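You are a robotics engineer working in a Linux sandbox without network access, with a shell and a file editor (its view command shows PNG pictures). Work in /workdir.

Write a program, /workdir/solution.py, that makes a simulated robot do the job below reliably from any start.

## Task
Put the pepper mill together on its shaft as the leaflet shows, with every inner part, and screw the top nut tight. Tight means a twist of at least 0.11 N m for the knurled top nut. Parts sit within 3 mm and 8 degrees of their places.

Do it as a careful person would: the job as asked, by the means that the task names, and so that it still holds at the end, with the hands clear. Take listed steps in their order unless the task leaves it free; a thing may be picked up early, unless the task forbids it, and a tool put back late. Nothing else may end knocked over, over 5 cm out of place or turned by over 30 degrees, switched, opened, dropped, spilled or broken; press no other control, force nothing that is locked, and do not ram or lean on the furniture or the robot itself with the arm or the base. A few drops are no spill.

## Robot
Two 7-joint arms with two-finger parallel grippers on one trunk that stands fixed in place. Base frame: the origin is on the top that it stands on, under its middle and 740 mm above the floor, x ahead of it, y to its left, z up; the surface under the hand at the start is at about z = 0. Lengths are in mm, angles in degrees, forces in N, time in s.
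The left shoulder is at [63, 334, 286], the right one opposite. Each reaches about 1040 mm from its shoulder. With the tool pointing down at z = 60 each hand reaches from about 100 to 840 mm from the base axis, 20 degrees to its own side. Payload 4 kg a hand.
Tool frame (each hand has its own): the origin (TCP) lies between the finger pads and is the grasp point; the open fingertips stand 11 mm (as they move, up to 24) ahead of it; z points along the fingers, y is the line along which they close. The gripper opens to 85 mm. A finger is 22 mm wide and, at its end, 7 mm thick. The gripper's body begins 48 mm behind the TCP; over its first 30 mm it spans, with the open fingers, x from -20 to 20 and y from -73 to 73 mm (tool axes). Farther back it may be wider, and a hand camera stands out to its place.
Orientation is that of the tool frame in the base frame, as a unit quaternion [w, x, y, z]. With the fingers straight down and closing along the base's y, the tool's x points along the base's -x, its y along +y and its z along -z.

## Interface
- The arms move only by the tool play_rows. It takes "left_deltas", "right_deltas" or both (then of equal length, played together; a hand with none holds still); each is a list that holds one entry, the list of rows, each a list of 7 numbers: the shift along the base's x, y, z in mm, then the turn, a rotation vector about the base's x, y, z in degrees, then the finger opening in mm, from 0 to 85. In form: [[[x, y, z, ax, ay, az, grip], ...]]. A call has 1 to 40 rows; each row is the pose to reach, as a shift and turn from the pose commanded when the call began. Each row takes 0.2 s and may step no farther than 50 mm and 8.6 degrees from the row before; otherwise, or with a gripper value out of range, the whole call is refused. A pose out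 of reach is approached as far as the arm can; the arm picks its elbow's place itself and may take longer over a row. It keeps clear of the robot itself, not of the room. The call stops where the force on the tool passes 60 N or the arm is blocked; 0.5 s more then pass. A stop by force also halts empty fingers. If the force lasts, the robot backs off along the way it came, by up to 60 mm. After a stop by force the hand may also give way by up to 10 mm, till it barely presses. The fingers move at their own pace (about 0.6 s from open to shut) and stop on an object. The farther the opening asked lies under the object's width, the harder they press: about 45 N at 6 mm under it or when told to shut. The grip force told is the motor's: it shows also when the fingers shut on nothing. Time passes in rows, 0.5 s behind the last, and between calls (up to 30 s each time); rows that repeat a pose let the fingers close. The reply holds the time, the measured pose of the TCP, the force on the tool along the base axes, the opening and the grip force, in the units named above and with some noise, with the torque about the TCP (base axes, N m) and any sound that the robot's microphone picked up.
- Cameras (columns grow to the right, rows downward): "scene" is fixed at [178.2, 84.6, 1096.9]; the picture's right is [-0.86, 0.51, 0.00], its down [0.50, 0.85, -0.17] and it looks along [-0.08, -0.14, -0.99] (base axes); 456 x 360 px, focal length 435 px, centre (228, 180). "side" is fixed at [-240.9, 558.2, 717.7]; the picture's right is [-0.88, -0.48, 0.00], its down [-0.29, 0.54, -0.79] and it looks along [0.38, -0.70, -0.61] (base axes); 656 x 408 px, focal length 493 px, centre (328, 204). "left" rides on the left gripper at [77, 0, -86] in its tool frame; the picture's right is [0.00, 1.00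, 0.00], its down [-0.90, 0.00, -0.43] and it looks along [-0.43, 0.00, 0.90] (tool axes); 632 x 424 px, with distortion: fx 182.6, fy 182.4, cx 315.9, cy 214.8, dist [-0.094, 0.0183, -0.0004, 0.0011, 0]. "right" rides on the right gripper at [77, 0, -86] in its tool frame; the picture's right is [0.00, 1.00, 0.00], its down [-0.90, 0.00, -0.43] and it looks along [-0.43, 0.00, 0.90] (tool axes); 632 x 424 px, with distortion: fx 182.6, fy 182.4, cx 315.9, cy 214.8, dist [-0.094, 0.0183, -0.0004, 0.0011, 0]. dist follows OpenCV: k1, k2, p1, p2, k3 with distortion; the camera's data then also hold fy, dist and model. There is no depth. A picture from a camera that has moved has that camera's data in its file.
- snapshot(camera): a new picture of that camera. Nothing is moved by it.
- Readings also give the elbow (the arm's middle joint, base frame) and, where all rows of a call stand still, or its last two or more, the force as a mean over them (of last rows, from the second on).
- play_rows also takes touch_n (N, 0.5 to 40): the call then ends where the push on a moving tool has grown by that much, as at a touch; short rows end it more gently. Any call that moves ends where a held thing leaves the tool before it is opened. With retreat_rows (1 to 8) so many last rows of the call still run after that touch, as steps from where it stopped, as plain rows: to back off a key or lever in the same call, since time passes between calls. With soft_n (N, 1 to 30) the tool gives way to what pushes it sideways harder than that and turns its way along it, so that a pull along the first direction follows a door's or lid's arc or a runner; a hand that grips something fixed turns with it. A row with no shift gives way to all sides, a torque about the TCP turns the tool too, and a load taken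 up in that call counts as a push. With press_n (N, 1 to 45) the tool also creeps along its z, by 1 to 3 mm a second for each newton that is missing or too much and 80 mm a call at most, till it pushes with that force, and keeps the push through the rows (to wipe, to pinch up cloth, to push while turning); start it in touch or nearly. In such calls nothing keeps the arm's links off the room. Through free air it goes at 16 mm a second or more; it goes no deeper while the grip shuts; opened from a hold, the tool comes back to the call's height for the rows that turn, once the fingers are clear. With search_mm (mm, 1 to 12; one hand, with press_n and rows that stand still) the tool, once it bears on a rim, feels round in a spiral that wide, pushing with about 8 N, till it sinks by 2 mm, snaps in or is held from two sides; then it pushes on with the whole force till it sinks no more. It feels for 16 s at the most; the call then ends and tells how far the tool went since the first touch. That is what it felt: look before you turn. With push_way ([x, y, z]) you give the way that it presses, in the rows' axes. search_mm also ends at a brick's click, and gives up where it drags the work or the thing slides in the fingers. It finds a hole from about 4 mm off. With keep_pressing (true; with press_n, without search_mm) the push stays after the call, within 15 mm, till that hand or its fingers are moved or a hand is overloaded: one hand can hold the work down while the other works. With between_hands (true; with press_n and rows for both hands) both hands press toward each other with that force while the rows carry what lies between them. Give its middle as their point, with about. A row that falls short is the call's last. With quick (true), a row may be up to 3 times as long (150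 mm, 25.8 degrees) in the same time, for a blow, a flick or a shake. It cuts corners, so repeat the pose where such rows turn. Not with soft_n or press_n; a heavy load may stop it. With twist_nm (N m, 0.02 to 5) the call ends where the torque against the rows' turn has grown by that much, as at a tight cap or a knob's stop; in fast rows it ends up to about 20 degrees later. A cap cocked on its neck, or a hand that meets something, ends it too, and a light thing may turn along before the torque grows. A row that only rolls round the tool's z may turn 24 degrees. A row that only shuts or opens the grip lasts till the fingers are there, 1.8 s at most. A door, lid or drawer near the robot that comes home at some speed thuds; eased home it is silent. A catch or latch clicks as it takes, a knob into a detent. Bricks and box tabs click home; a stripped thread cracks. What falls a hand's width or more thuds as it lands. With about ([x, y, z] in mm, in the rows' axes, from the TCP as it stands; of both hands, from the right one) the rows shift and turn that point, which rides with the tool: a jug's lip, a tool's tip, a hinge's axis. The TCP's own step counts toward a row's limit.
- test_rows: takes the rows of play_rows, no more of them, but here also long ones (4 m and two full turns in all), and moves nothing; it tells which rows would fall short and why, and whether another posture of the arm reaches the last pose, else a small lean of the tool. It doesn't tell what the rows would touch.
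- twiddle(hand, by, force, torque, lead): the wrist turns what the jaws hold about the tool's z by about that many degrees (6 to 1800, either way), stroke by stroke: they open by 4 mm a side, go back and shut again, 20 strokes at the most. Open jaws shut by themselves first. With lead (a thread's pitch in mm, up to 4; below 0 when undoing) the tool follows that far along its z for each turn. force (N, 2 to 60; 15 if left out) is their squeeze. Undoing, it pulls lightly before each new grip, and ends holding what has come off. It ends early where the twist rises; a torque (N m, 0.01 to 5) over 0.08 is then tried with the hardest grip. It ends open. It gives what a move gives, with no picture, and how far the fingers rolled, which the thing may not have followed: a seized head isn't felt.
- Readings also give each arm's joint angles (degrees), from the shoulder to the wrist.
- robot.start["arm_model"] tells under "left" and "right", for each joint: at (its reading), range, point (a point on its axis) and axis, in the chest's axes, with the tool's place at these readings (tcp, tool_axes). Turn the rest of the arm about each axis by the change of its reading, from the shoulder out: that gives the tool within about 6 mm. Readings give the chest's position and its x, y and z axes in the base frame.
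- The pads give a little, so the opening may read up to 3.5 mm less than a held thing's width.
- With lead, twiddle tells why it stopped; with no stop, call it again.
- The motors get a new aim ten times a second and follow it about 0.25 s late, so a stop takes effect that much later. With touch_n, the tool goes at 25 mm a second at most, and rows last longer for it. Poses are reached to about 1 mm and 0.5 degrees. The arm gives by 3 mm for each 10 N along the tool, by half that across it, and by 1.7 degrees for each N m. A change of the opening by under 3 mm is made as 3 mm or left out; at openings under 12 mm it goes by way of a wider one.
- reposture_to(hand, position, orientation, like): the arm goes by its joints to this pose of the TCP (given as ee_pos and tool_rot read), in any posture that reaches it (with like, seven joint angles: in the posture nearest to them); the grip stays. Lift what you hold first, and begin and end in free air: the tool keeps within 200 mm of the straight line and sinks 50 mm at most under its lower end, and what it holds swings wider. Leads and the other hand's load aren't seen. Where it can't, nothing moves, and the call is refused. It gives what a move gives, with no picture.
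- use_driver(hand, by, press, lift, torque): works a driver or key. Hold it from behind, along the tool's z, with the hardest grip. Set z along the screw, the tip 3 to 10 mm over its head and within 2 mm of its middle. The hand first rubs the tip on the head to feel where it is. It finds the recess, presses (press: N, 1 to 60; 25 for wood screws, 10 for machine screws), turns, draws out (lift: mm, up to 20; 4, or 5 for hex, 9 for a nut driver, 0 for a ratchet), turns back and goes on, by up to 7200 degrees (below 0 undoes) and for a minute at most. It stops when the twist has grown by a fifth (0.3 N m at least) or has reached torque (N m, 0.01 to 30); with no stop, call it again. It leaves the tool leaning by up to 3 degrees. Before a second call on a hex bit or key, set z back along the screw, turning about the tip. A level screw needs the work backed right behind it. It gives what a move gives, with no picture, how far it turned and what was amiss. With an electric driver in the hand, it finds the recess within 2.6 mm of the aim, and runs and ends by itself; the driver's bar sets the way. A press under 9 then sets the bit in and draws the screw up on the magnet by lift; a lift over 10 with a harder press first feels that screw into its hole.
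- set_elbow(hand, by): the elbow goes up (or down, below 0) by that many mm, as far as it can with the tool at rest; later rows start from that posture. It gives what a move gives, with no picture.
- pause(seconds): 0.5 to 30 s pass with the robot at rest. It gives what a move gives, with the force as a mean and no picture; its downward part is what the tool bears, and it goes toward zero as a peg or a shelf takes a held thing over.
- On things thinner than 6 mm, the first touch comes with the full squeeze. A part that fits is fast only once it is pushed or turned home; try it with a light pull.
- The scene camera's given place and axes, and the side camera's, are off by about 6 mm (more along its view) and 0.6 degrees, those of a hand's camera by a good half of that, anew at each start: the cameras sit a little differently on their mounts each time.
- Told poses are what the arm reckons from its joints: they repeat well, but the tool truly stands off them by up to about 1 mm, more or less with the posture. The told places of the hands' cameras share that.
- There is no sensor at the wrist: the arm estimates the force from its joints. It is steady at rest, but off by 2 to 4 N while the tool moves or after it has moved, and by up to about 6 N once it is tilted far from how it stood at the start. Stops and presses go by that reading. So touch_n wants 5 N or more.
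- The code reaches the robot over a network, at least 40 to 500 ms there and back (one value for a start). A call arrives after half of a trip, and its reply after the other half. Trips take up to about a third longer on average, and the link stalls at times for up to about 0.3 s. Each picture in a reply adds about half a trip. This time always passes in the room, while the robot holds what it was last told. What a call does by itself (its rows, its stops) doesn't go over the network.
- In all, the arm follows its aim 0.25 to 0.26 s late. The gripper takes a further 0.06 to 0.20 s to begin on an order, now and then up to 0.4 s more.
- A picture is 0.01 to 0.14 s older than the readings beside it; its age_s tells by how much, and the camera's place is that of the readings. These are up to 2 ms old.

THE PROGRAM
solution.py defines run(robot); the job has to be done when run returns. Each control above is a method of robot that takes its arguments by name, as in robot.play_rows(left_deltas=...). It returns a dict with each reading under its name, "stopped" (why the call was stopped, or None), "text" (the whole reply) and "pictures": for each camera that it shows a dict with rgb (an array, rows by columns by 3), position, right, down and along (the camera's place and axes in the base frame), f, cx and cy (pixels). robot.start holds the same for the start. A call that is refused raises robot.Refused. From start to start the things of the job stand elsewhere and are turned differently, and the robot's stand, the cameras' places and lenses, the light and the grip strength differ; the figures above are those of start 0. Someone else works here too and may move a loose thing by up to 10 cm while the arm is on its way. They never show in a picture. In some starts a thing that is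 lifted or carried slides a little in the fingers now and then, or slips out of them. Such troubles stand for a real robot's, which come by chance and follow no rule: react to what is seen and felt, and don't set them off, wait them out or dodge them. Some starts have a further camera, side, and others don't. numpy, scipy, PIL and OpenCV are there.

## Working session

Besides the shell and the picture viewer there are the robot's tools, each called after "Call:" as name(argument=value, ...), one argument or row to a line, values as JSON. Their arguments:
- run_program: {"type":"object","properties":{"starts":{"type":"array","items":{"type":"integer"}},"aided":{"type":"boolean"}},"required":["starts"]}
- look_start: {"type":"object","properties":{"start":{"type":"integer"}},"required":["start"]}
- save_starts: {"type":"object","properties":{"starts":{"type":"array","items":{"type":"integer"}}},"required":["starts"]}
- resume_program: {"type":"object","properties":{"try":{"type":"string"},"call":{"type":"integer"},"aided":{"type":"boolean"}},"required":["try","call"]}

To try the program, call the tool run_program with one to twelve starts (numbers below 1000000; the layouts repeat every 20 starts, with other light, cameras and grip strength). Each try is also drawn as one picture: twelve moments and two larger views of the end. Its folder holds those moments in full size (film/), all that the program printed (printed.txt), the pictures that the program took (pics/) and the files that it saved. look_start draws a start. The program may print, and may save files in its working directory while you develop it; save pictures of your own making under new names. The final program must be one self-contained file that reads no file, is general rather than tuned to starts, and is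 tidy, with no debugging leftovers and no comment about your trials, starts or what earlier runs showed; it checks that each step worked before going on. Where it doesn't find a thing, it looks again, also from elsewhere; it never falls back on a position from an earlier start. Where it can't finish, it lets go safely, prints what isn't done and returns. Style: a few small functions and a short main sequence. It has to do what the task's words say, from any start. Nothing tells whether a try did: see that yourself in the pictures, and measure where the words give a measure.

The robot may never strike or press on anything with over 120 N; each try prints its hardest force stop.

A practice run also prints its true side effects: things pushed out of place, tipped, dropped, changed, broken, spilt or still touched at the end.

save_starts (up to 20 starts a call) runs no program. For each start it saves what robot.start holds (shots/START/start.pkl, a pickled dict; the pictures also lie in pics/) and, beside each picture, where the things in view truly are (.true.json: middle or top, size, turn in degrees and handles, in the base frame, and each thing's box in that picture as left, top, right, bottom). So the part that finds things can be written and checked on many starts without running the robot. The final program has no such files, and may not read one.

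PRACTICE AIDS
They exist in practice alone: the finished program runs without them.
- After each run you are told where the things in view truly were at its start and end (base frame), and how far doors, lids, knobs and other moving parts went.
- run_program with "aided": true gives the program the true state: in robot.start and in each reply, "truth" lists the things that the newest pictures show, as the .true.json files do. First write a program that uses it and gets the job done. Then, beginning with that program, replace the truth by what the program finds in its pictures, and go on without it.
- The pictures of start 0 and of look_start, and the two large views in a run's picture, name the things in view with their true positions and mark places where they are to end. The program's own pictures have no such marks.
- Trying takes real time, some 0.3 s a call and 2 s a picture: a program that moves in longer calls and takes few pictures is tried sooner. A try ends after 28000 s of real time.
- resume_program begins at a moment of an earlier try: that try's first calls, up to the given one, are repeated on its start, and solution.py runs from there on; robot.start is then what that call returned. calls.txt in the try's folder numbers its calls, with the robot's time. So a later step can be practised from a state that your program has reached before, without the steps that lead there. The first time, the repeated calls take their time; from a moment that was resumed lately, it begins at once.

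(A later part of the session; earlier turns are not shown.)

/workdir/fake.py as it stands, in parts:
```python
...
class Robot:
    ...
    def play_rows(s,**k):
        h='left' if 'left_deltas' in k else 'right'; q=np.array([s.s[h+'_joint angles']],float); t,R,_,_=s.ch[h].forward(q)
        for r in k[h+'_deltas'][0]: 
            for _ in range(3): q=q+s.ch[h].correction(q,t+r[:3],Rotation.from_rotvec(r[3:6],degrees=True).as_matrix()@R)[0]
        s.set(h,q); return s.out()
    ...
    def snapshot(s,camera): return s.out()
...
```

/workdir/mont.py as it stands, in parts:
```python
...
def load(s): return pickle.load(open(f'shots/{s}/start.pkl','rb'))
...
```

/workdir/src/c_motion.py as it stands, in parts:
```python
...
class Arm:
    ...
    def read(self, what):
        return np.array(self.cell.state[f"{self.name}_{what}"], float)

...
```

View /workdir/runs/057_start136/film.png

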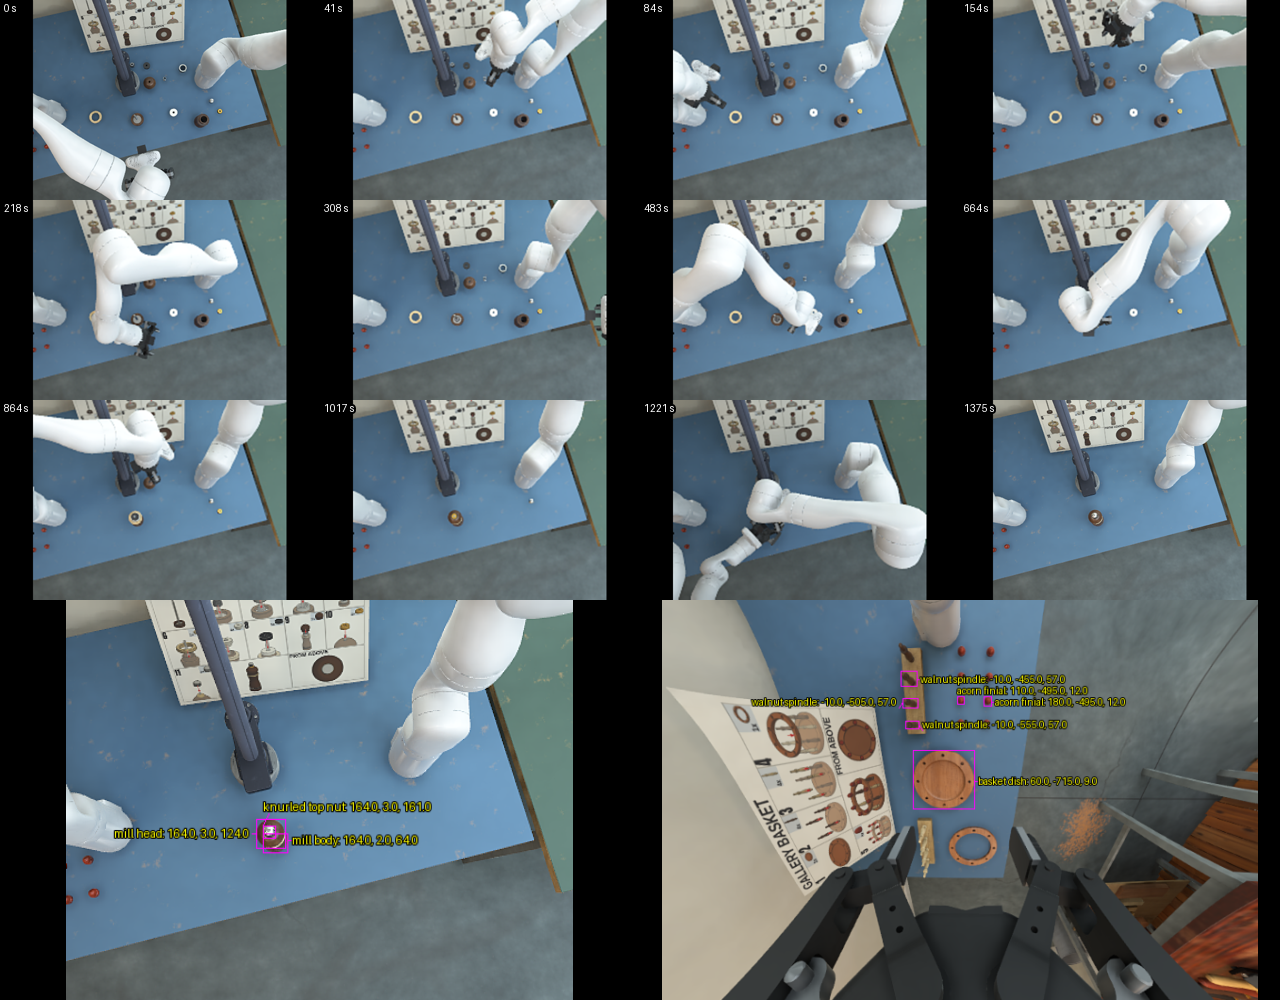

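View /workdir/runs/057_start129/film.png

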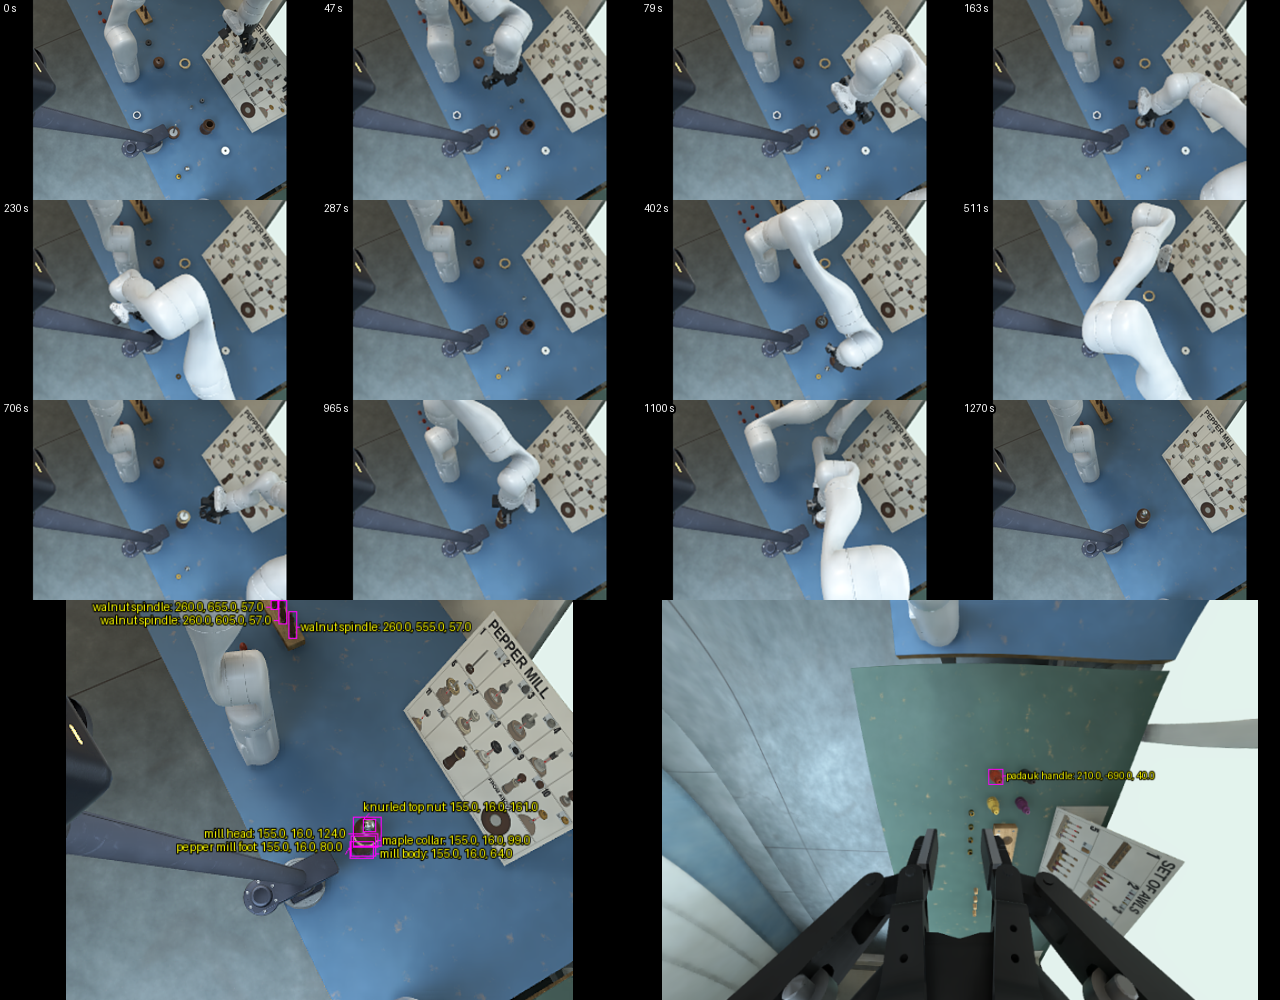

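```bash
cd /workdir && cat > ins.py <<'E'
import json,glob,sys,cv2,numpy as np
def crops(s,mill,z):
    out=[]
    for f in sorted(glob.glob(f'runs/057_start{s}/pics/*.json')):
        c=json.load(open(f)); 
        if 'dist' not in c: continue
        p=np.array(c['position']); A=np.array([c[k] for k in('right','down','along')]); d=np.r_[mill,z]-p
        if np.hypot(*d[:2])>75 or np.hypot(*d[:2])<25 or p[2]>400: continue
        x,y,w=A@d; 
        if w<0: continue
        x/=w;y/=w;r2=x*x+y*y;g=1+r2*(c['dist'][0]+r2*c['dist'][1]); u,v=c['cx']+c['f']*x*g,c['cy']+c['f']*y*g
        im=cv2.imread(f[:-4]+'png'); k=cv2.resize(cv2.getRectSubPix(im,(70,70),(u,v)),(210,210),interpolation=cv2.INTER_CUBIC)
        cv2.putText(k,f'{s} {f.split("/")[-1][:3]}',(3,14),0,0.5,(0,255,255),1); out.append(k)
    return out
rows=[]
for s,mill,z,a,b in ((136,(164,3),25,0,6),(126,(278,43),25,0,6),(131,(145,-20),25,0,6),(129,(155,16),100,9,15)):
    k=crops(s,mill,z)[a:b]; rows.append(np.hstack(k+[np.zeros((210,210,3),np.uint8)]*(6-len(k))))
cv2.imwrite('inside057.png',np.vstack(rows))
E
python3 ins.py
```

```text
(no output)
```

View /workdir/inside057.png

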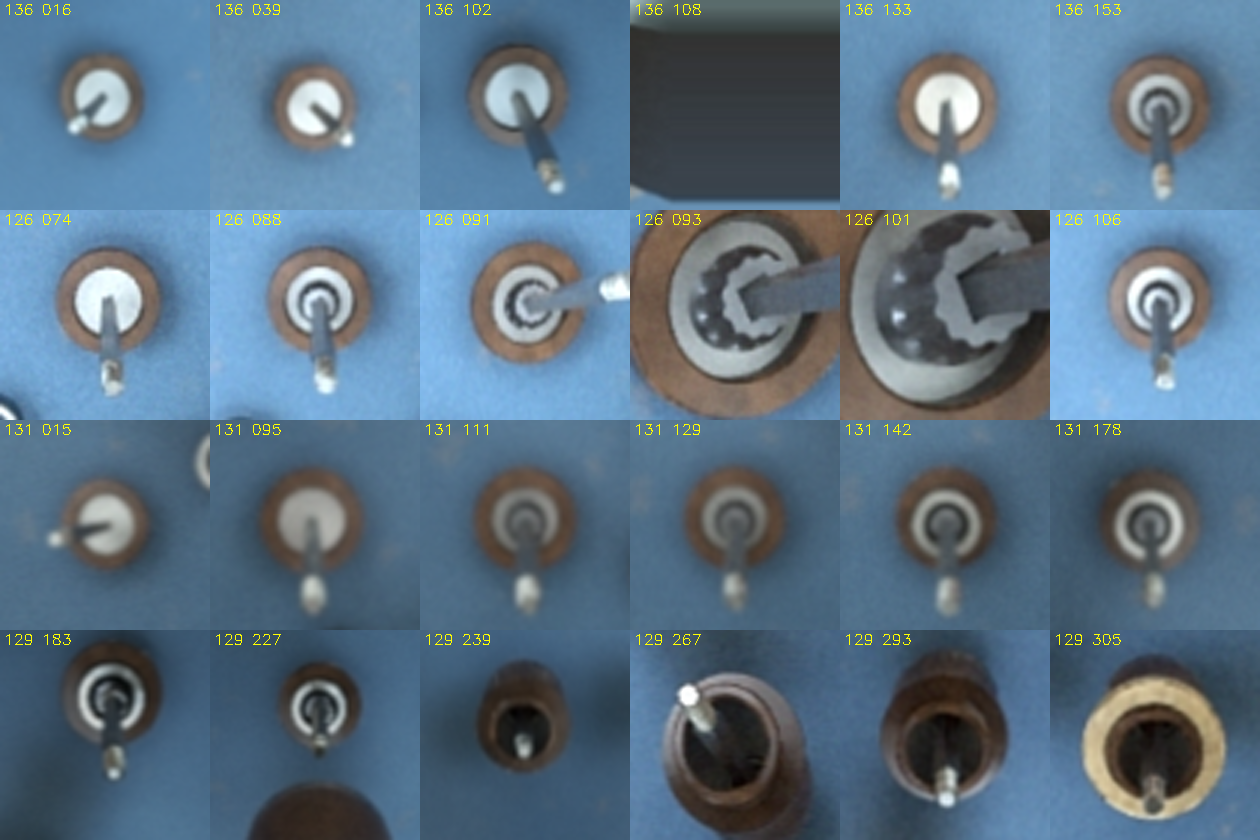

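```bash
cd /workdir && sed -i 's/^for s,mill,z,a,b in .*/for s,mill,z,a,b in ((136,(164,3),25,6,12),(126,(278,43),25,6,12),(131,(145,-20),25,6,12),(129,(155,16),110,15,21)):/; s/inside057.png/inside057b.png/' ins.py && python3 ins.py
```

```text
(no output)
```

View /workdir/inside057b.png

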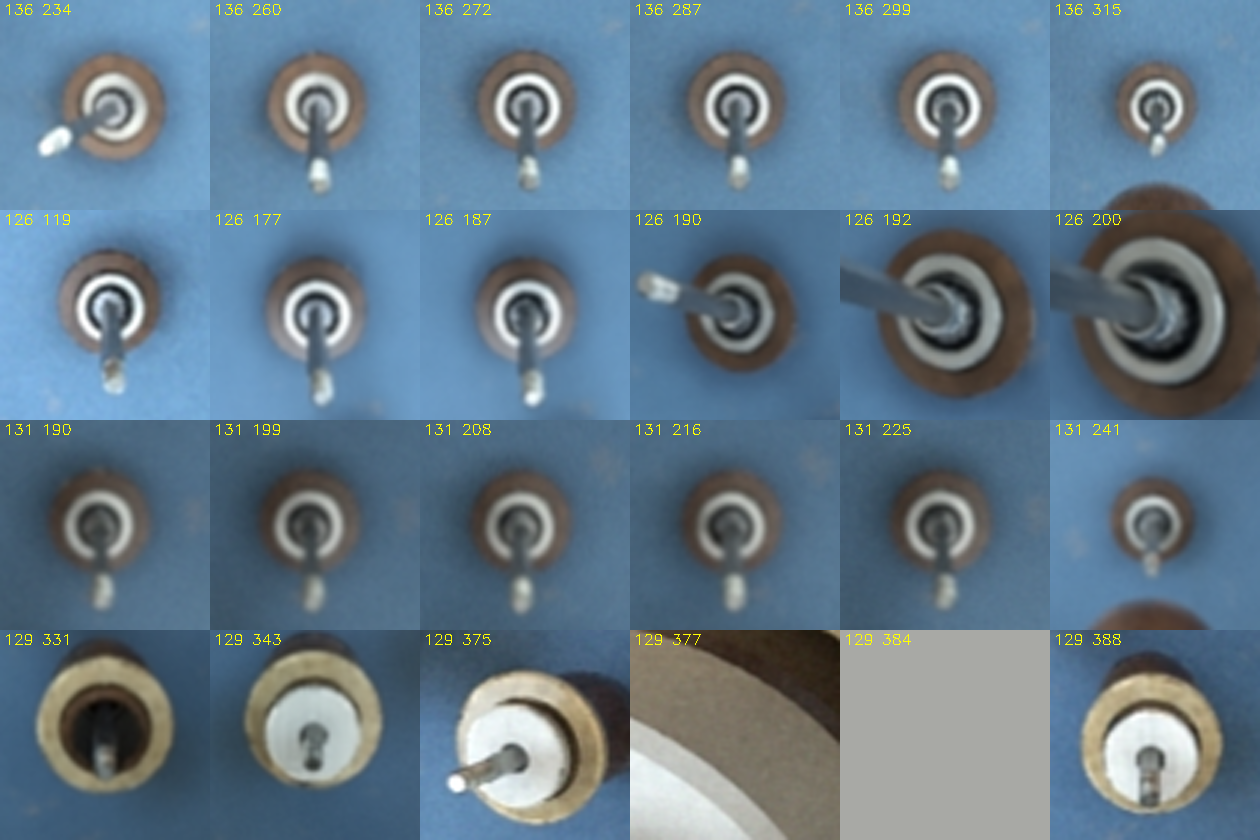

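```bash
cd /workdir; cat x_tight.py; grep -h -i "tight" runs/042_start9*/log.txt | cut -c1-230 | head -30; sed -n 186,245p runs/057_start131/calls.txt | tr '\n' ';'; cat > solution.py <<'E'
def show(label, state):
    for t in state.get("truth") or []:
        if abs(t["centre"][1]) < 450:
            print(label, t["name"], [round(v, 1) for v in t["centre"]], "tilt", t.get("tilt"))


def run(robot):
    show("start", robot.start)
    for camera in ("left", "right", "scene", "side"):
        try:
            show(camera, robot.snapshot(camera=camera))
        except robot.Refused as refusal:
            print(camera, refusal)
E
```

```text
# ---- measures the twist at which the tightened nut moves on
_sd=screw_down
def screw_down(c,way):
    _sd(c,way); a=way.arm
    if not c.tight: return
    def rel():
        c.call('snapshot',camera=a.name); y=TRUE[NUT]['yaw']; c.call('snapshot',camera=a.other.name)
        return y,TRUE[FOOT]['yaw']
    a.move(c.mill+200*UP,way.turn,33,hold=3); y0=rel()
    a.settle(c.mill+178*UP,way.turn); grasp(a,NUT.width); c.call('pause',seconds=0.6); t0=a.read('ft_torque')[2]; out=[]
    R0=a.turn
    for k in (0,1,2,3,4,6,8,11,14,18,24):
        a.reach(None,R0*Rotation.from_euler('z',k,degrees=True),spin=1.0,hold=3); c.call('pause',seconds=0.6); t=a.read('ft_torque')[2]; y=rel()
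        out.append('%.0f:%.2f/%.0f,%.0f'%(np.degrees((a.turn*R0.inv()).magnitude()),t-t0,y[0]-y0[0],y[1]-y0[1]))
    log('TWIST hand:Nm/nut,foot grip %.0f'%a.read('grip_force'),' '.join(out)); a.let_go(); a.move(a.tcp+30*UP)
1084.8 c514 TROUBLE in tighten : right hand out of reach, approached as far as the arm can: row 2 (row 2: joint 6, 7 at its end (1 is at the shoulder); short by 8.0 mm and 0.0 degrees)
1044.4 c441 TROUBLE in tighten : right hand out of reach, approached as far as the arm can: row 1 (row 1: the arm would meet the robot's body; short by 10.0 mm and 0.0 degrees)
1218.8 c539 tight True
1629.6 c654 TROUBLE in tighten : left hand out of reach, approached as far as the arm can: row 2 (row 2: joint 6, 7 at its end (1 is at the shoulder); short by 8.0 mm and 0.0 degrees)
1196.0 c503 TROUBLE in tighten : right hand out of reach, approached as far as the arm can: row 17 (row 17: the arm would meet the robot's body; short by 0.0 mm and 7.0 degrees)
1180.4 c445 TROUBLE in tighten : right hand out of reach, approached as far as the arm can: row 15 (row 15: the arm would meet the robot's body; short by 0.0 mm and 3.0 degrees)
1509.2 c682 TROUBLE in tighten : right hand out of reach, approached as far as the arm can: row 18 (row 18: the arm would meet the robot's body; short by 0.0 mm and 3.0 degrees)
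186 444.6 s play_rows;187 446.6 s play_rows;188 448.7 s play_rows;189 451.0 s play_rows;190 452.6 s play_rows;191 453.0 s snapshot;192 461.7 s play_rows;193 466.9 s reposture_to;194 470.5 s play_rows;195 472.0 s play_rows;196 472.4 s snapshot;197 474.8 s play_rows;198 475.2 s snapshot;199 477.2 s play_rows;200 479.3 s play_rows;201 481.6 s play_rows;202 482.0 s snapshot;203 484.1 s play_rows;204 489.0 s play_rows;205 490.6 s play_rows;206 491.0 s snapshot;207 492.8 s play_rows;208 494.5 s play_rows;209 503.4 s play_rows;210 506.5 s play_rows;211 508.5 s play_rows;212 511.2 s play_rows;213 515.4 s play_rows;214 516.9 s play_rows;215 517.3 s snapshot;216 519.5 s play_rows;217 528.1 s play_rows;218 531.3 s play_rows;219 532.8 s play_rows;220 534.6 s play_rows;221 535.9 s play_rows;222 538.4 s play_rows;223 541.1 s play_rows;224 544.4 s play_rows;225 546.0 s play_rows;226 546.4 s snapshot;227 549.4 s play_rows;228 549.8 s snapshot;229 551.8 s play_rows;230 553.3 s play_rows;231 555.4 s play_rows;232 557.7 s play_rows;233 558.1 s snapshot;234 560.0 s play_rows;235 564.3 s play_rows;236 565.9 s play_rows;237 566.3 s snapshot;238 568.1 s play_rows;239 569.8 s play_rows;240 571.4 s play_rows;241 572.9 s play_rows;242 574.4 s play_rows;243 580.5 s play_rows;244 582.4 s play_rows;245 584.8 s play_rows;
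```

View /workdir/runs/057_start130/film.png

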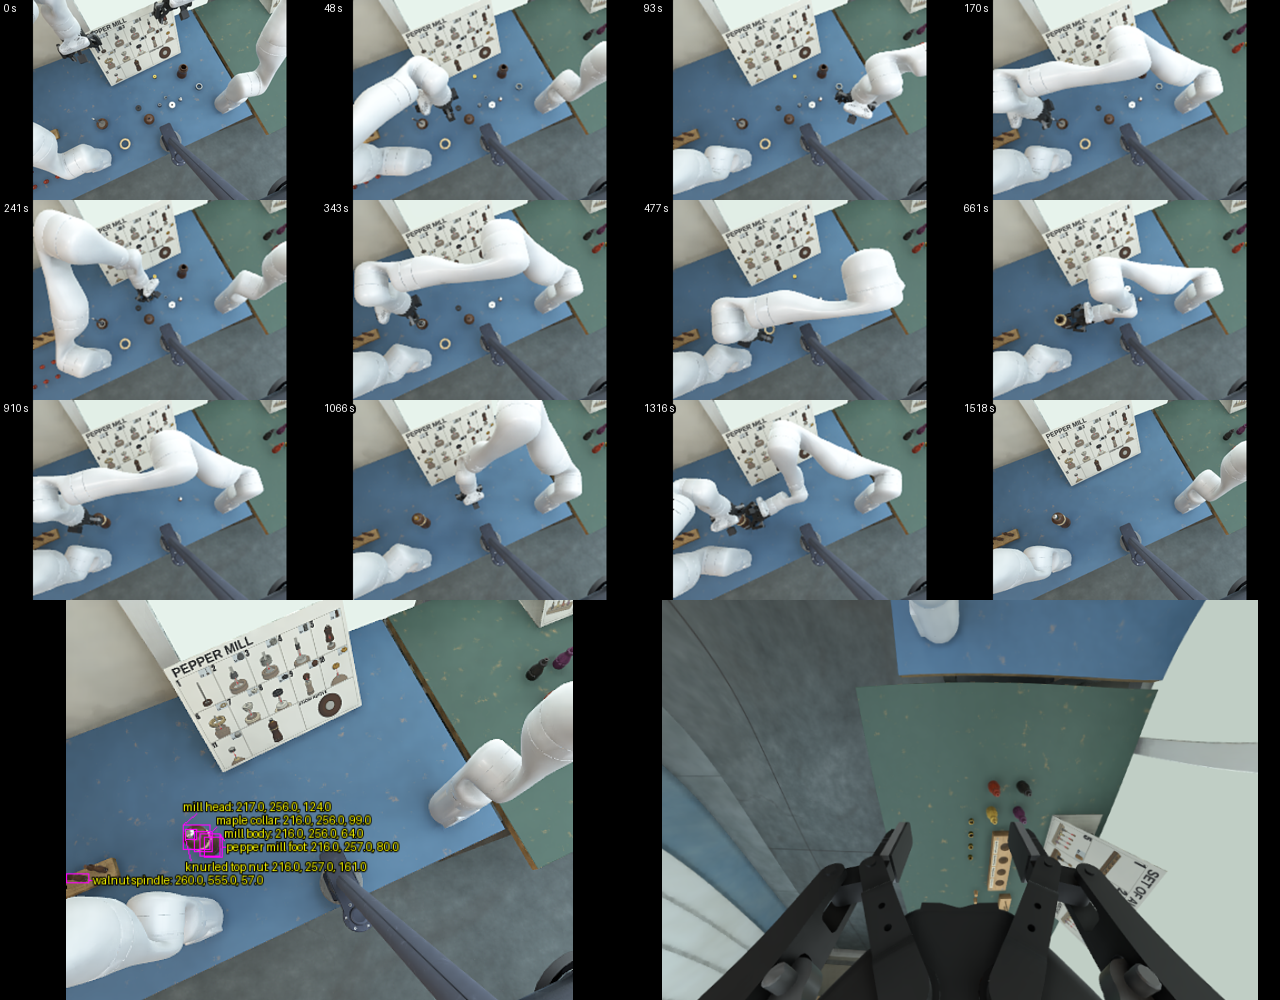

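```bash
cd /workdir && python3 - <<'E'
import json,glob
snaps=[l.split()[:2] for l in open('runs/057_start131/calls.txt') if 'snapshot' in l]
pics=[f for f in sorted(glob.glob('runs/057_start131/pics/*.json')) if '/000_' not in f]
print(len(snaps),len(pics))
for s,f in zip(snaps,pics):
    if 120<int(s[0])<300: print(s,f.split('/')[-1],[round(v) for v in json.load(open(f))['position']])
E
grep -h "TWIST" runs/042_start9*/log.txt | cut -c1-260
```

```text
79 79
['135', '346.3'] 164_left.json [247, 59, 302]
['137', '349.5'] 166_left.json [245, 60, 157]
['144', '361.1'] 174_left.json [247, 60, 118]
['148', '368.1'] 178_left.json [190, -17, 312]
['159', '390.5'] 190_left.json [190, -18, 312]
['167', '405.8'] 199_left.json [191, -18, 310]
['175', '421.8'] 208_left.json [184, -43, 311]
['183', '436.8'] 216_left.json [184, -42, 311]
['191', '453.0'] 225_left.json [190, -18, 311]
['196', '472.4'] 231_right.json [280, -324, 314]
['198', '475.2'] 233_right.json [280, -324, 228]
['202', '482.0'] 237_right.json [280, -323, 188]
['206', '491.0'] 241_right.json [98, -7, 383]
['215', '517.3'] 251_right.json [158, 26, 382]
['226', '546.4'] 263_right.json [283, 195, 302]
['228', '549.8'] 266_right.json [284, 195, 149]
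['233', '558.1'] 271_right.json [283, 194, 108]
['237', '566.3'] 275_right.json [187, -44, 302]
['248', '590.8'] 287_right.json [169, 22, 301]
['261', '629.3'] 301_left.json [177, -137, 301]
['263', '632.4'] 303_left.json [175, -136, 159]
['270', '643.8'] 310_left.json [174, -136, 120]
['274', '651.2'] 315_left.json [101, -31, 313]
['282', '670.1'] 323_left.json [156, -64, 312]
['295', '710.3'] 337_right.json [41, 84, 302]
['297', '713.7'] 339_right.json [41, 86, 151]
1066.0 c509 TWIST hand:Nm/nut,foot grip 30 0:0.03/-1,0 1:-0.03/-1,0 2:0.04/-2,0 3:0.06/-2,0 4:0.14/-3,0 6:-0.11/-3,0 8:-0.05/-4,0 11:0.00/-4,0 14:0.05/-5,0 18:0.03/-5,0 23:0.02/-5,0
1177.3 c526 TWIST hand:Nm/nut,foot grip 30 0:0.01/0,0 1:0.11/-1,0 2:-0.03/-2,0 3:-0.03/-2,0 4:-0.11/-2,0 6:0.04/-3,0 8:0.09/-3,0 11:-0.04/-4,0 14:0.10/-4,0 18:0.07/-4,0 24:-0.03/-4,0
1606.6 c648 TWIST hand:Nm/nut,foot grip 37 0:-0.02/0,0 1:0.08/0,0 2:0.08/-1,0 3:0.11/-1,0 4:0.04/-2,0 6:0.14/-2,0 8:-0.01/-2,0 11:0.15/-2,0 14:0.10/-2,0 17:0.26/-2,0 18:0.12/-2,0
```

Call:
resume_program(
  try="057_start131",
  call=206,
  aided=true,
)

```text
start 131: the program ran to its end; ended at 494 s after 4 calls; force stops 0; side effects: mill body is still touched; picture: runs/058_start131/film.png
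truly, at the start (base frame, mm): pepper mill foot middle [147.0, -20.0, 80.0], turned 1.0 degrees; grinding cone middle [97.0, -242.0, 8.0], turned -159.0 degrees; grinding ring middle [111.0, 54.0, 9.0], turned 56.0 degrees; mill body middle [299.0, -398.0, 46.0], turned -122.0 degrees; maple collar middle [209.0, 174.0, 5.0], turned 170.0 degrees; guide bush middle [252.0, -158.0, 9.0], turned -145.0 degrees; drive disc middle [108.0, 123.0, 5.0], turned -59.0 degrees; mill head middle [31.0, 158.0, 20.0], turned 131.0 degrees; brass collet middle [144.0, -269.0, 4.0], turned -109.0 degrees; knurled top nut middle [162.0, -434.0, 9.0], turned -112.0 degrees; leaflet middle [408.0, 32.0, 133.0], turned -87.0 degrees; blackwood handle middle [300.0, -790.0, 40.0], turned 90.0 degrees; padauk handle middle [210.0, -790.0, 40.0], turned 90.0 degrees; purpleheart handle middle [300.0, -880.0, 40.0], turned 90.0 degrees; boxwood handle middle [210.0, -880.0, 40.0], turned 90.0 degrees
truly, at the end (base frame, mm): pepper mill foot middle [145.0, -19.0, 80.0], turned -2.0 degrees; grinding cone middle [146.0, -19.0, 18.0], turned -93.0 degrees; grinding ring middle [146.0, -19.0, 19.0], turned 68.0 degrees; mill spring middle [146.0, -20.0, 35.0], turned 125.0 degrees; mill body middle [173.0, -27.0, 240.0], turned -61.0 degrees; maple collar middle [209.0, 174.0, 5.0], turned 170.0 degrees; guide bush middle [252.0, -158.0, 9.0], turned -145.0 degrees; drive disc middle [108.0, 123.0, 5.0], turned -59.0 degrees; mill head middle [31.0, 158.0, 20.0], turned 131.0 degrees; brass collet middle [144.0, -269.0, 4.0], turned -109.0 degrees; knurled top nut middle [162.0, -434.0, 9.0], turned -112.0 degrees; leaflet middle [408.0, 32.0, 133.0], turned -87.0 degrees; walnut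 spindle middle [260.0, 605.0, 57.0], turned 90.0 degrees; walnut spindle middle [260.0, 555.0, 57.0], turned 90.0 degrees; walnut spindle middle [260.0, 505.0, 57.0], turned 90.0 degrees; acorn finial middle [140.0, 545.0, 12.0], turned 90.0 degrees
ne [146.0, -19.0, 18.0] tilt 0
start grinding ring [146.0, -19.0, 19.0] tilt 0
start mill body [173.0, -27.0, 240.0] tilt 0
start maple collar [209.0, 174.0, 5.0] tilt 0
start guide bush [252.0, -158.0, 9.0] tilt 0
start drive disc [108.0, 123.0, 5.0] tilt 0
start mill head [31.0, 158.0, 20.0] tilt 0
start brass collet [144.0, -269.0, 4.0] tilt 0
start knurled top nut [162.0, -434.0, 9.0] tilt 0
start leaflet [408.0, 32.0, 133.0] tilt 0
left pepper mill foot [145.0, -19.0, 80.0] tilt 0
left grinding cone [146.0, -19.0, 18.0] tilt 0
left grinding ring [146.0, -19.0, 19.0] tilt 0
left mill body [173.0, -27.0, 240.0] tilt 0
left maple collar [209.0, 174.0, 5.0] tilt 0
left guide bush [252.0, -158.0, 9.0] tilt 0
left drive disc [108.0, 123.0, 5.0] tilt 0
left mill head [31.0, 158.0, 20.0] tilt 0
left brass collet [144.0, -269.0, 4.0] tilt 0
left knurled top nut [162.0, -434.0, 9.0] tilt 0
left leaflet [408.0, 32.0, 133.0] tilt 0
right pepper mill foot [145.0, -19.0, 80.0] tilt 0
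right grinding cone [146.0, -19.0, 18.0] tilt 0
right grinding ring [146.0, -19.0, 19.0] tilt 0
right mill body [173.0, -27.0, 240.0] tilt 0
right maple collar [209.0, 174.0, 5.0] tilt 0
right guide bush [252.0, -158.0, 9.0] tilt 0
right drive disc [108.0, 123.0, 5.0] tilt 0
right mill head [31.0, 158.0, 20.0] tilt 0
right brass collet [144.0, -269.0, 4.0] tilt 0
right knurled top nut [162.0, -434.0, 9.0] tilt 0
right leaflet [408.0, 32.0, 133.0] tilt 0
scene pepper mill foot [145.0, -19.0, 80.0] tilt 0
scene grinding cone [146.0, -19.0, 18.0] tilt 0
scene grinding ring [146.0, -19.0, 19.0] tilt 0
scene mill body [173.0, -27.0, 240.0] tilt 0
scene maple collar [209.0, 174.0, 5.0] tilt 0
scene guide bush [252.0, -158.0, 9.0] tilt 0
scene drive disc [108.0, 123.0, 5.0] tilt 0
scene mill head [31.0, 158.0, 20.0] tilt 0
scene brass collet [144.0, -269.0, 4.0] tilt 0
scene knurled top nut [162.0, -434.0, 9.0] tilt 0
scene leaflet [408.0, 32.0, 133.0] tilt 0
side pepper mill foot [145.0, -19.0, 80.0] tilt 0
side grinding cone [146.0, -19.0, 18.0] tilt 0
side grinding ring [146.0, -19.0, 19.0] tilt 0
side mill spring [146.0, -20.0, 35.0] tilt 0
side mill body [173.0, -27.0, 240.0] tilt 0
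side maple collar [209.0, 174.0, 5.0] tilt 0
side guide bush [252.0, -158.0, 9.0] tilt 0
side drive disc [108.0, 123.0, 5.0] tilt 0
side mill head [31.0, 158.0, 20.0] tilt 0
side brass collet [144.0, -269.0, 4.0] tilt 0
side knurled top nut [162.0, -434.0, 9.0] tilt 0
side leaflet [408.0, 32.0, 133.0] tilt 0
```

```bash
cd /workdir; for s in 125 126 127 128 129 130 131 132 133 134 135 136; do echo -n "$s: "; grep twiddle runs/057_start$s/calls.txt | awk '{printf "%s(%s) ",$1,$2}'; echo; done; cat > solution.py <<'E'
import numpy as np


def run(robot):
    s = dict(robot.start)
    print([l for l in s["text"].splitlines() if "twist" in l])
    turner = max(("left", "right"), key=lambda h: s[h + "_ee_pos"][2])
    holder = "left" if turner == "right" else "right"
    axis = np.array(s[turner + "_ee_pos"])

    def twists():
        out = []
        for _ in range(40):
            r = robot.pause(seconds=0.5)
            out.append([r[h + "_ft_torque"][2] + np.cross(np.array(r[h + "_ee_pos"]) - axis, r[h + "_wrist_force"])[2] / 1000
                        for h in (holder, turner)])
        return np.mean(out, 0), np.std(out, 0) / np.sqrt(len(out)), r

    def yaws():
        t = {t["name"]: t for t in robot.snapshot(camera="scene")["truth"]}
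        return np.array([t[n]["yaw"] if n in t else np.nan for n in ("knurled top nut", "pepper mill foot")])

    zero, _, _ = twists()
    y0 = yaws()
    robot.play_rows(**{turner + "_deltas": [[[0, 0, 0, 0, 0, 0, 0]] * 6]})
    total = 0
    for step in (0, 1, 1, 1, 1, 2, 3, 5, 6):
        total += step
        robot.play_rows(**{turner + "_deltas": [[[0, 0, 0, 0, 0, -step * min(k / 4, 1), 0] for k in range(1, 8)]]})
        t, e, r = twists()
        print(f"hand {total:2d} deg: holder {t[0] - zero[0]:+.2f} turner {t[1] - zero[1]:+.2f} (+-{e.max():.2f}) N m;"
              f" nut, foot moved {yaws() - y0}; grip {r[turner + '_grip_force']:.0f}")
E
```

```text
125: 429(882.8) 434(957.4) 436(983.5) 438(996.5) 
126: 466(1101.5) 470(1177.6) 475(1208.5) 478(1225.1) 
127: 425(849.3) 430(924.7) 435(979.3) 440(995.2) 
128: 495(1025.8) 497(1086.5) 502(1128.2) 504(1140.8) 
129: 507(1100.0) 510(1163.7) 515(1216.6) 520(1233.5) 
130: 526(1239.9) 531(1315.9) 535(1354.1) 540(1376.2) 545(1412.3) 550(1434.7) 553(1458.2) 558(1477.3) 
131: 498(1203.0) 503(1273.0) 508(1316.9) 510(1330.5) 
132: 577(1296.6) 579(1368.0) 584(1418.0) 589(1444.2) 
133: 472(1150.9) 474(1214.5) 479(1257.6) 484(1275.9) 
134: 432(888.7) 435(961.5) 440(988.9) 445(1004.4) 
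135: 442(967.9) 447(1045.0) 449(1071.3) 451(1083.6) 
136: 571(1221.0) 576(1296.9) 581(1324.7) 586(1340.8) 
```

```bash
cd /workdir && head -8 solution.py && cp solution.py x_twist.py && wc -l old/final3.py
```

```text
import numpy as np


def run(robot):
    s = dict(robot.start)
    print([l for l in s["text"].splitlines() if "twist" in l])
    turner = max(("left", "right"), key=lambda h: s[h + "_ee_pos"][2])
    holder = "left" if turner == "right" else "right"
1651 old/final3.py
```

Call:
resume_program(
  try="057_start130",
  call=558,
  aided=true,
)

```text
start 130: the program ran to its end; ended at 2045 s after 420 calls; force stops 0; side effects: mill foot is still touched; mill body is still touched; mill knob is still touched; picture: runs/059_start130/film.png
truly, at the start (base frame, mm): pepper mill foot middle [216.0, 270.0, 80.0], turned 69.0 degrees; grinding cone middle [187.0, -28.0, 8.0], turned 107.0 degrees; grinding ring middle [192.0, -255.0, 9.0], turned -60.0 degrees; mill spring middle [210.0, -72.0, 9.0], turned 78.0 degrees; mill body middle [296.0, -207.0, 46.0], turned 108.0 degrees; maple collar middle [79.0, 204.0, 5.0], turned -34.0 degrees; guide bush middle [161.0, -85.0, 9.0], turned -164.0 degrees; drive disc middle [218.0, 77.0, 5.0], turned 44.0 degrees; mill head middle [140.0, 50.0, 20.0], turned 154.0 degrees; brass collet middle [341.0, -69.0, 4.0], turned -11.0 degrees; knurled top nut middle [172.0, -137.0, 9.0], turned -64.0 degrees; leaflet middle [494.0, -43.0, 133.0], turned -86.0 degrees; walnut spindle middle [260.0, 505.0, 57.0], turned 90.0 degrees
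truly, at the end (base frame, mm): pepper mill foot middle [217.0, 257.0, 80.0], turned 51.0 degrees; grinding cone middle [217.0, 257.0, 18.0], turned -40.0 degrees; grinding ring middle [217.0, 257.0, 19.0], turned -135.0 degrees; mill spring middle [217.0, 257.0, 35.0], turned 90.0 degrees; mill body middle [217.0, 257.0, 64.0], turned 69.0 degrees; maple collar middle [216.0, 257.0, 99.0], turned -17.0 degrees; guide bush middle [217.0, 257.0, 110.0], turned -166.0 degrees; drive disc middle [217.0, 257.0, 123.0], turned 136.0 degrees; mill head middle [217.0, 257.0, 124.0], turned 174.0 degrees; brass collet middle [217.0, 257.0, 148.0], turned 64.0 degrees; knurled top nut middle [217.0, 258.0, 161.0], turned -118.0 degrees; acorn finial middle [140.0, 485.0, 12.0], turned 90.0 degrees; walnut spindle middle [260.0, 505.0, 57.0], turned 90.0 degrees; acorn finial middle [70.0, 485.0, 12.0], turned 90.0 degrees; acorn finial middle [140.0, 540.0, 12.0], turned 90.0 degrees; walnut spindle middle [260.0, 555.0, 57.0], turned 90.0 degrees
['stopped: the twist at the wrist rose to the torque asked for']
hand  0 deg: holder -0.02 turner +0.08 (+-0.02) N m; nut, foot moved [-2.  0.]; grip 35
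hand  1 deg: holder -0.04 turner +0.04 (+-0.02) N m; nut, foot moved [-3.  0.]; grip 34
hand  2 deg: holder -0.07 turner +0.03 (+-0.02) N m; nut, foot moved [-4.  0.]; grip 35
hand  3 deg: holder -0.07 turner +0.00 (+-0.02) N m; nut, foot moved [-5.  0.]; grip 35
hand  4 deg: holder -0.08 turner -0.02 (+-0.02) N m; nut, foot moved [-6.  0.]; grip 35
hand  6 deg: holder -0.12 turner +0.03 (+-0.02) N m; nut, foot moved [-8.  0.]; grip 35
hand  9 deg: holder -0.10 turner -0.01 (+-0.02) N m; nut, foot moved [-9. -1.]; grip 35
hand 14 deg: holder -0.18 turner +0.03 (+-0.02) N m; nut, foot moved [-10.   0.]; grip 35
hand 20 deg: holder -0.01 turner -0.20 (+-0.02) N m; nut, foot moved [-10.   0.]; grip 35
```

```bash
cd /workdir; cut -c1-260 runs/017*/printed.txt | head -60; echo ----; cut -c1-260 runs/016*/printed.txt | tail -30
```

```text
      >> ['fingers rolled: 2.0', 'strokes: 2', 'stopped: the twist at the wrist rose to the torque asked for']
0.25 t 923.9 tcp [212.1  66.1 178.5] j7 113.8 [211.0, 65.0] -134.0 0 nut 143.0 152.0
      >> ['fingers rolled: 2.0', 'strokes: 2', 'stopped: the twist at the wrist rose to the torque asked for']
0.25 t 935.4 tcp [211.8  66.2 178.6] j7 117.1 [211.0, 65.0] -134.0 0 nut 140.0 152.0
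      >> ['fingers rolled: 1.0', 'strokes: 2', 'stopped: the twist at the wrist rose to the torque asked for']
0.3 t 947.5 tcp [211.5  66.4 178.5] j7 121.6 [211.0, 65.0] -134.0 0 nut 137.0 152.0
      >> ['fingers rolled: 21.0', 'strokes: 2', 'stopped: the twist at the wrist rose to the torque asked for']
0.3 t 961.0 tcp [211.5  66.5 178.6] j7 144.3 [211.0, 65.0] -134.0 0 nut 136.0 152.0
      >> ['fingers rolled: 120.0', 'strokes: 2']
0.4 t 978.7 tcp [211.8  66.3 179. ] j7 143.9 [211.0, 65.0] -134.0 0 nut 133.0 152.0
      >> ['fingers rolled: 120.0', 'strokes: 2']
0.4 t 996.8 tcp [212.2  65.  178.9] j7 143.4 [211.0, 65.0] -134.0 0 nut 132.0 152.0
      >> ['fingers rolled: 120.0', 'strokes: 2']
0.6 t 1013.7 tcp [213.1  64.  178.5] j7 143.0 [212.0, 65.0] -134.0 0 nut 131.0 152.0
      >> ['fingers rolled: 120.0', 'strokes: 2']
1.0 t 1030.0 tcp [212.8  63.7 180.6] j7 142.8 [212.0, 65.0] -134.0 0 nut 130.0 152.0
      >> ['fingers rolled: 120.0', 'strokes: 2']
2.0 t 1046.3 tcp [212.8  65.  180.2] j7 142.5 [211.0, 65.0] -134.0 0 nut 129.0 152.0
----
[ 12.8  32.1  -3.9 126.  113.9 -69.2 -23.5] [ 13.5  32.1  -2.8 126.3 113.5 -69.7 -22.9] 746.8
holder 54.0 33.9 [4.5 1.3 3.7] [ 18.3  65.1  -9.9 124.5  91.6 -54.4   9.7] [ 23.7  64.4  -3.3 124.8  89.9 -60.7  10.1]
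at nut t 770.5 tcp [210.8  65.3 182. ] F [ 0.8 -0.7 -0.8] j7 -114.9 w 33.5 [211.0, 65.0] -135.0 0 nut -62.0 156.0
      >> ['fingers rolled: 1030.0', 'strokes: 6']
[0.09, -0.17, -0.05] [-0.49, -0.16, 0.61]
0.2 t 835.1 tcp [211.7  65.4 179.2] F [-0.2  0.  -0.8] j7 159.0 w 31.7 [211.0, 65.0] -135.0 0 nut -12.0 153.0
      >> ['fingers rolled: 526.0', 'strokes: 5', 'stopped: the twist at the wrist rose to the torque asked for']
[0.23, 0.03, -0.15] [-0.44, -0.01, 0.88]
0.2 t 887.9 tcp [210.9  65.8 178.2] F [ 0.5  0.3 -0.5] j7 105.3 w 31.7 [211.0, 65.0] -135.0 0 nut 156.0 152.0
      >> ['fingers rolled: 2.0', 'strokes: 2', 'stopped: the twist at the wrist rose to the torque asked for']
[0.18, -0.14, -0.13] [-0.36, 0.0, 0.73]
0.2 t 900.0 tcp [210.8  66.  178.1] F [ 0.5  0.3 -0.1] j7 109.9 w 31.7 [211.0, 65.0] -135.0 0 nut 149.0 152.0
      >> ['fingers rolled: 2.0', 'strokes: 2', 'stopped: the twist at the wrist rose to the torque asked for']
[0.25, -0.2, -0.08] [-0.44, 0.07, 0.75]
0.2 t 912.0 tcp [211.   65.9 178. ] F [-1.2 -0.3 -0.6] j7 112.4 w 31.7 [211.0, 65.0] -135.0 0 nut 146.0 152.0
```

```bash
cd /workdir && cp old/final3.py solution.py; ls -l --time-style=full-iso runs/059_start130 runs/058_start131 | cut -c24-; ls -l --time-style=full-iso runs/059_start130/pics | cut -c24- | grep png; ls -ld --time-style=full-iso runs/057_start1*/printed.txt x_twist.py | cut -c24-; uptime
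```

```text
t    4450 1970-01-01 00:00:00.000000000 +0000 calls.txt
t    4096 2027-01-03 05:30:44.485089555 +0000 film
t 1304735 1970-01-01 00:00:00.000000000 +0000 film.png
t    4096 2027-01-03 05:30:25.786712779 +0000 pics
t    2568 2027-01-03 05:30:25.809088767 +0000 printed.txt
t     444 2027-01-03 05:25:43.113781566 +0000 solution.py



t   20260 1970-01-01 00:00:00.000000000 +0000 calls.txt
t    4096 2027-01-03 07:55:50.089456742 +0000 film
t 1254144 1970-01-01 00:00:00.000000000 +0000 film.png
t    4096 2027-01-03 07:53:38.462226865 +0000 pics
t     861 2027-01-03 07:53:38.465451191 +0000 printed.txt
t    1398 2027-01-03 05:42:34.717971391 +0000 solution.py
t 265366 1970-01-01 00:00:00.000000000 +0000 1035_scene.png
t 264518 1970-01-01 00:00:00.000000000 +0000 656_scene.png
t 264544 1970-01-01 00:00:00.000000000 +0000 699_scene.png
t 264910 1970-01-01 00:00:00.000000000 +0000 741_scene.png
t 264507 1970-01-01 00:00:00.000000000 +0000 783_scene.png
t 264723 1970-01-01 00:00:00.000000000 +0000 825_scene.png
t 264558 1970-01-01 00:00:00.000000000 +0000 867_scene.png
t 264420 1970-01-01 00:00:00.000000000 +0000 909_scene.png
t 264854 1970-01-01 00:00:00.000000000 +0000 951_scene.png
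t 264896 1970-01-01 00:00:00.000000000 +0000 993_scene.png
t   88 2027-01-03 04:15:29.798429560 +0000 runs/057_start125/printed.txt
t   47 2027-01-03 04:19:55.844910354 +0000 runs/057_start126/printed.txt
t   47 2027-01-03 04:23:09.517825307 +0000 runs/057_start127/printed.txt
t   88 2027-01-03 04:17:42.504904730 +0000 runs/057_start128/printed.txt
t  182 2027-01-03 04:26:20.935585699 +0000 runs/057_start129/printed.txt
t  190 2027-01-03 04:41:22.738674788 +0000 runs/057_start130/printed.txt
t   90 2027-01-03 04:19:50.164910114 +0000 runs/057_start131/printed.txt
t  101 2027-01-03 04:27:20.813944607 +0000 runs/057_start132/printed.txt
t  145 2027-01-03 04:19:05.837663623 +0000 runs/057_start133/printed.txt
t   47 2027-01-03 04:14:19.683068719 +0000 runs/057_start134/printed.txt
t   47 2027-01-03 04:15:55.658158486 +0000 runs/057_start135/printed.txt
t  155 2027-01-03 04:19:39.684909672 +0000 runs/057_start136/printed.txt
t 1398 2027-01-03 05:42:13.289118344 +0000 x_twist.py
 07:57:58 up 1 day, 13:16,  0 users,  load average: 0.00, 0.00, 0.00
```

```bash
cd /workdir; cat > x_curve.py <<'E'
import numpy as np


def run(robot):
    s = dict(robot.start)
    hand = max(("left", "right"), key=lambda h: s[h + "_ee_pos"][2])
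    home = np.array(s[hand + "_ee_pos"])

    def angle():
        t = {t["name"]: t for t in robot.snapshot(camera="scene")["truth"]}
        return t["knurled top nut"]["yaw"] - t["pepper mill foot"]["yaw"]

    def rows(poses):
        return robot.play_rows(**{hand + "_deltas": [[[0, 0, 0, 0, 0, a, g] for a, g in poses]]})

    left_at = angle()

    def tell(label, r):
        print(label, "nut is", (angle() - left_at + 180) % 360 - 180, "deg looser than left;", r["stopped"],
              [l for l in r["text"].splitlines() if "rolled" in l], "j7", r[hand + "_joint angles"][6], flush=True)

    sign = 1 if hand == "left" else -1
    r = robot.play_rows(**{hand + "_deltas": [[[0, 0, 0, 0, 0, 0, 33]]]})
    print("j7", r[hand + "_joint angles"][6], home)
    rows([(0, 0)] * 3 + [(8 * k, 0) for k in range(1, 13)])
    tell("undone", rows([(0, 33)] * 3))
    for torque in (0.04, 0.08, 0.11, 0.15, 0.2):
        tell(f"torque {torque}", robot.twiddle(hand=hand, by=150, force=15, lead=1, torque=torque))
E
cp x_curve.py solution.py; python3 -c "import ast;ast.parse(open('solution.py').read())"
```

```text
(no output)
```

Call:
resume_program(
  try="057_start130",
  call=558,
  aided=true,
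)

```text
start 130: the program ran to its end; ended at 1547 s after 15 calls; force stops 0; side effects: mill foot is still touched; mill body is still touched; picture: runs/060_start130/film.png
truly, at the start (base frame, mm): pepper mill foot middle [216.0, 270.0, 80.0], turned 69.0 degrees; grinding cone middle [187.0, -28.0, 8.0], turned 107.0 degrees; grinding ring middle [192.0, -255.0, 9.0], turned -60.0 degrees; mill spring middle [210.0, -72.0, 9.0], turned 78.0 degrees; mill body middle [296.0, -207.0, 46.0], turned 108.0 degrees; maple collar middle [79.0, 204.0, 5.0], turned -34.0 degrees; guide bush middle [161.0, -85.0, 9.0], turned -164.0 degrees; drive disc middle [218.0, 77.0, 5.0], turned 44.0 degrees; mill head middle [140.0, 50.0, 20.0], turned 154.0 degrees; brass collet middle [341.0, -69.0, 4.0], turned -11.0 degrees; knurled top nut middle [172.0, -137.0, 9.0], turned -64.0 degrees; leaflet middle [494.0, -43.0, 133.0], turned -86.0 degrees; walnut spindle middle [260.0, 505.0, 57.0], turned 90.0 degrees
truly, at the end (base frame, mm): pepper mill foot middle [217.0, 257.0, 80.0], turned 51.0 degrees; mill body middle [216.0, 256.0, 64.0], turned 72.0 degrees; maple collar middle [216.0, 256.0, 99.0], turned -14.0 degrees; mill head middle [217.0, 256.0, 124.0], turned 178.0 degrees; brass collet middle [217.0, 257.0, 148.0], turned 71.0 degrees; knurled top nut middle [217.0, 257.0, 161.0], turned -89.0 degrees; acorn finial middle [140.0, 485.0, 12.0], turned 90.0 degrees; walnut spindle middle [260.0, 505.0, 57.0], turned 90.0 degrees; acorn finial middle [70.0, 485.0, 12.0], turned 90.0 degrees; acorn finial middle [140.0, 540.0, 12.0], turned 90.0 degrees; walnut spindle middle [260.0, 555.0, 57.0], turned 90.0 degrees; acorn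 finial middle [70.0, 540.0, 12.0], turned 90.0 degrees; drilled spindle block middle [260.0, 580.0, 10.0], turned -90.0 degrees; acorn finial middle [140.0, 595.0, 12.0], turned 90.0 degrees; walnut spindle middle [260.0, 605.0, 57.0], turned 90.0 degrees; acorn finial middle [70.0, 595.0, 12.0], turned 90.0 degrees
j7 2.4 [217.3 257.1 177.3]
undone nut is 87.0 deg looser than left; None [] j7 -89.3
torque 0.04 nut is 65.0 deg looser than left; the twist at the wrist rose to the torque asked for ['fingers rolled: 16.0'] j7 -68.5
torque 0.08 nut is 42.0 deg looser than left; the twist at the wrist rose to the torque asked for ['fingers rolled: 21.0'] j7 -45.5
torque 0.11 nut is 34.0 deg looser than left; the twist at the wrist rose to the torque asked for ['fingers rolled: 2.0'] j7 -36.8
torque 0.15 nut is 23.0 deg looser than left; the twist at the wrist rose to the torque asked for ['fingers rolled: 2.0'] j7 -25.4
torque 0.2 nut is 19.0 deg looser than left; the twist at the wrist rose to the torque asked for ['fingers rolled: 1.0'] j7 -21.3
```

```bash
cd /workdir && cp old/final3.py solution.py
```

```text
(no output)
```

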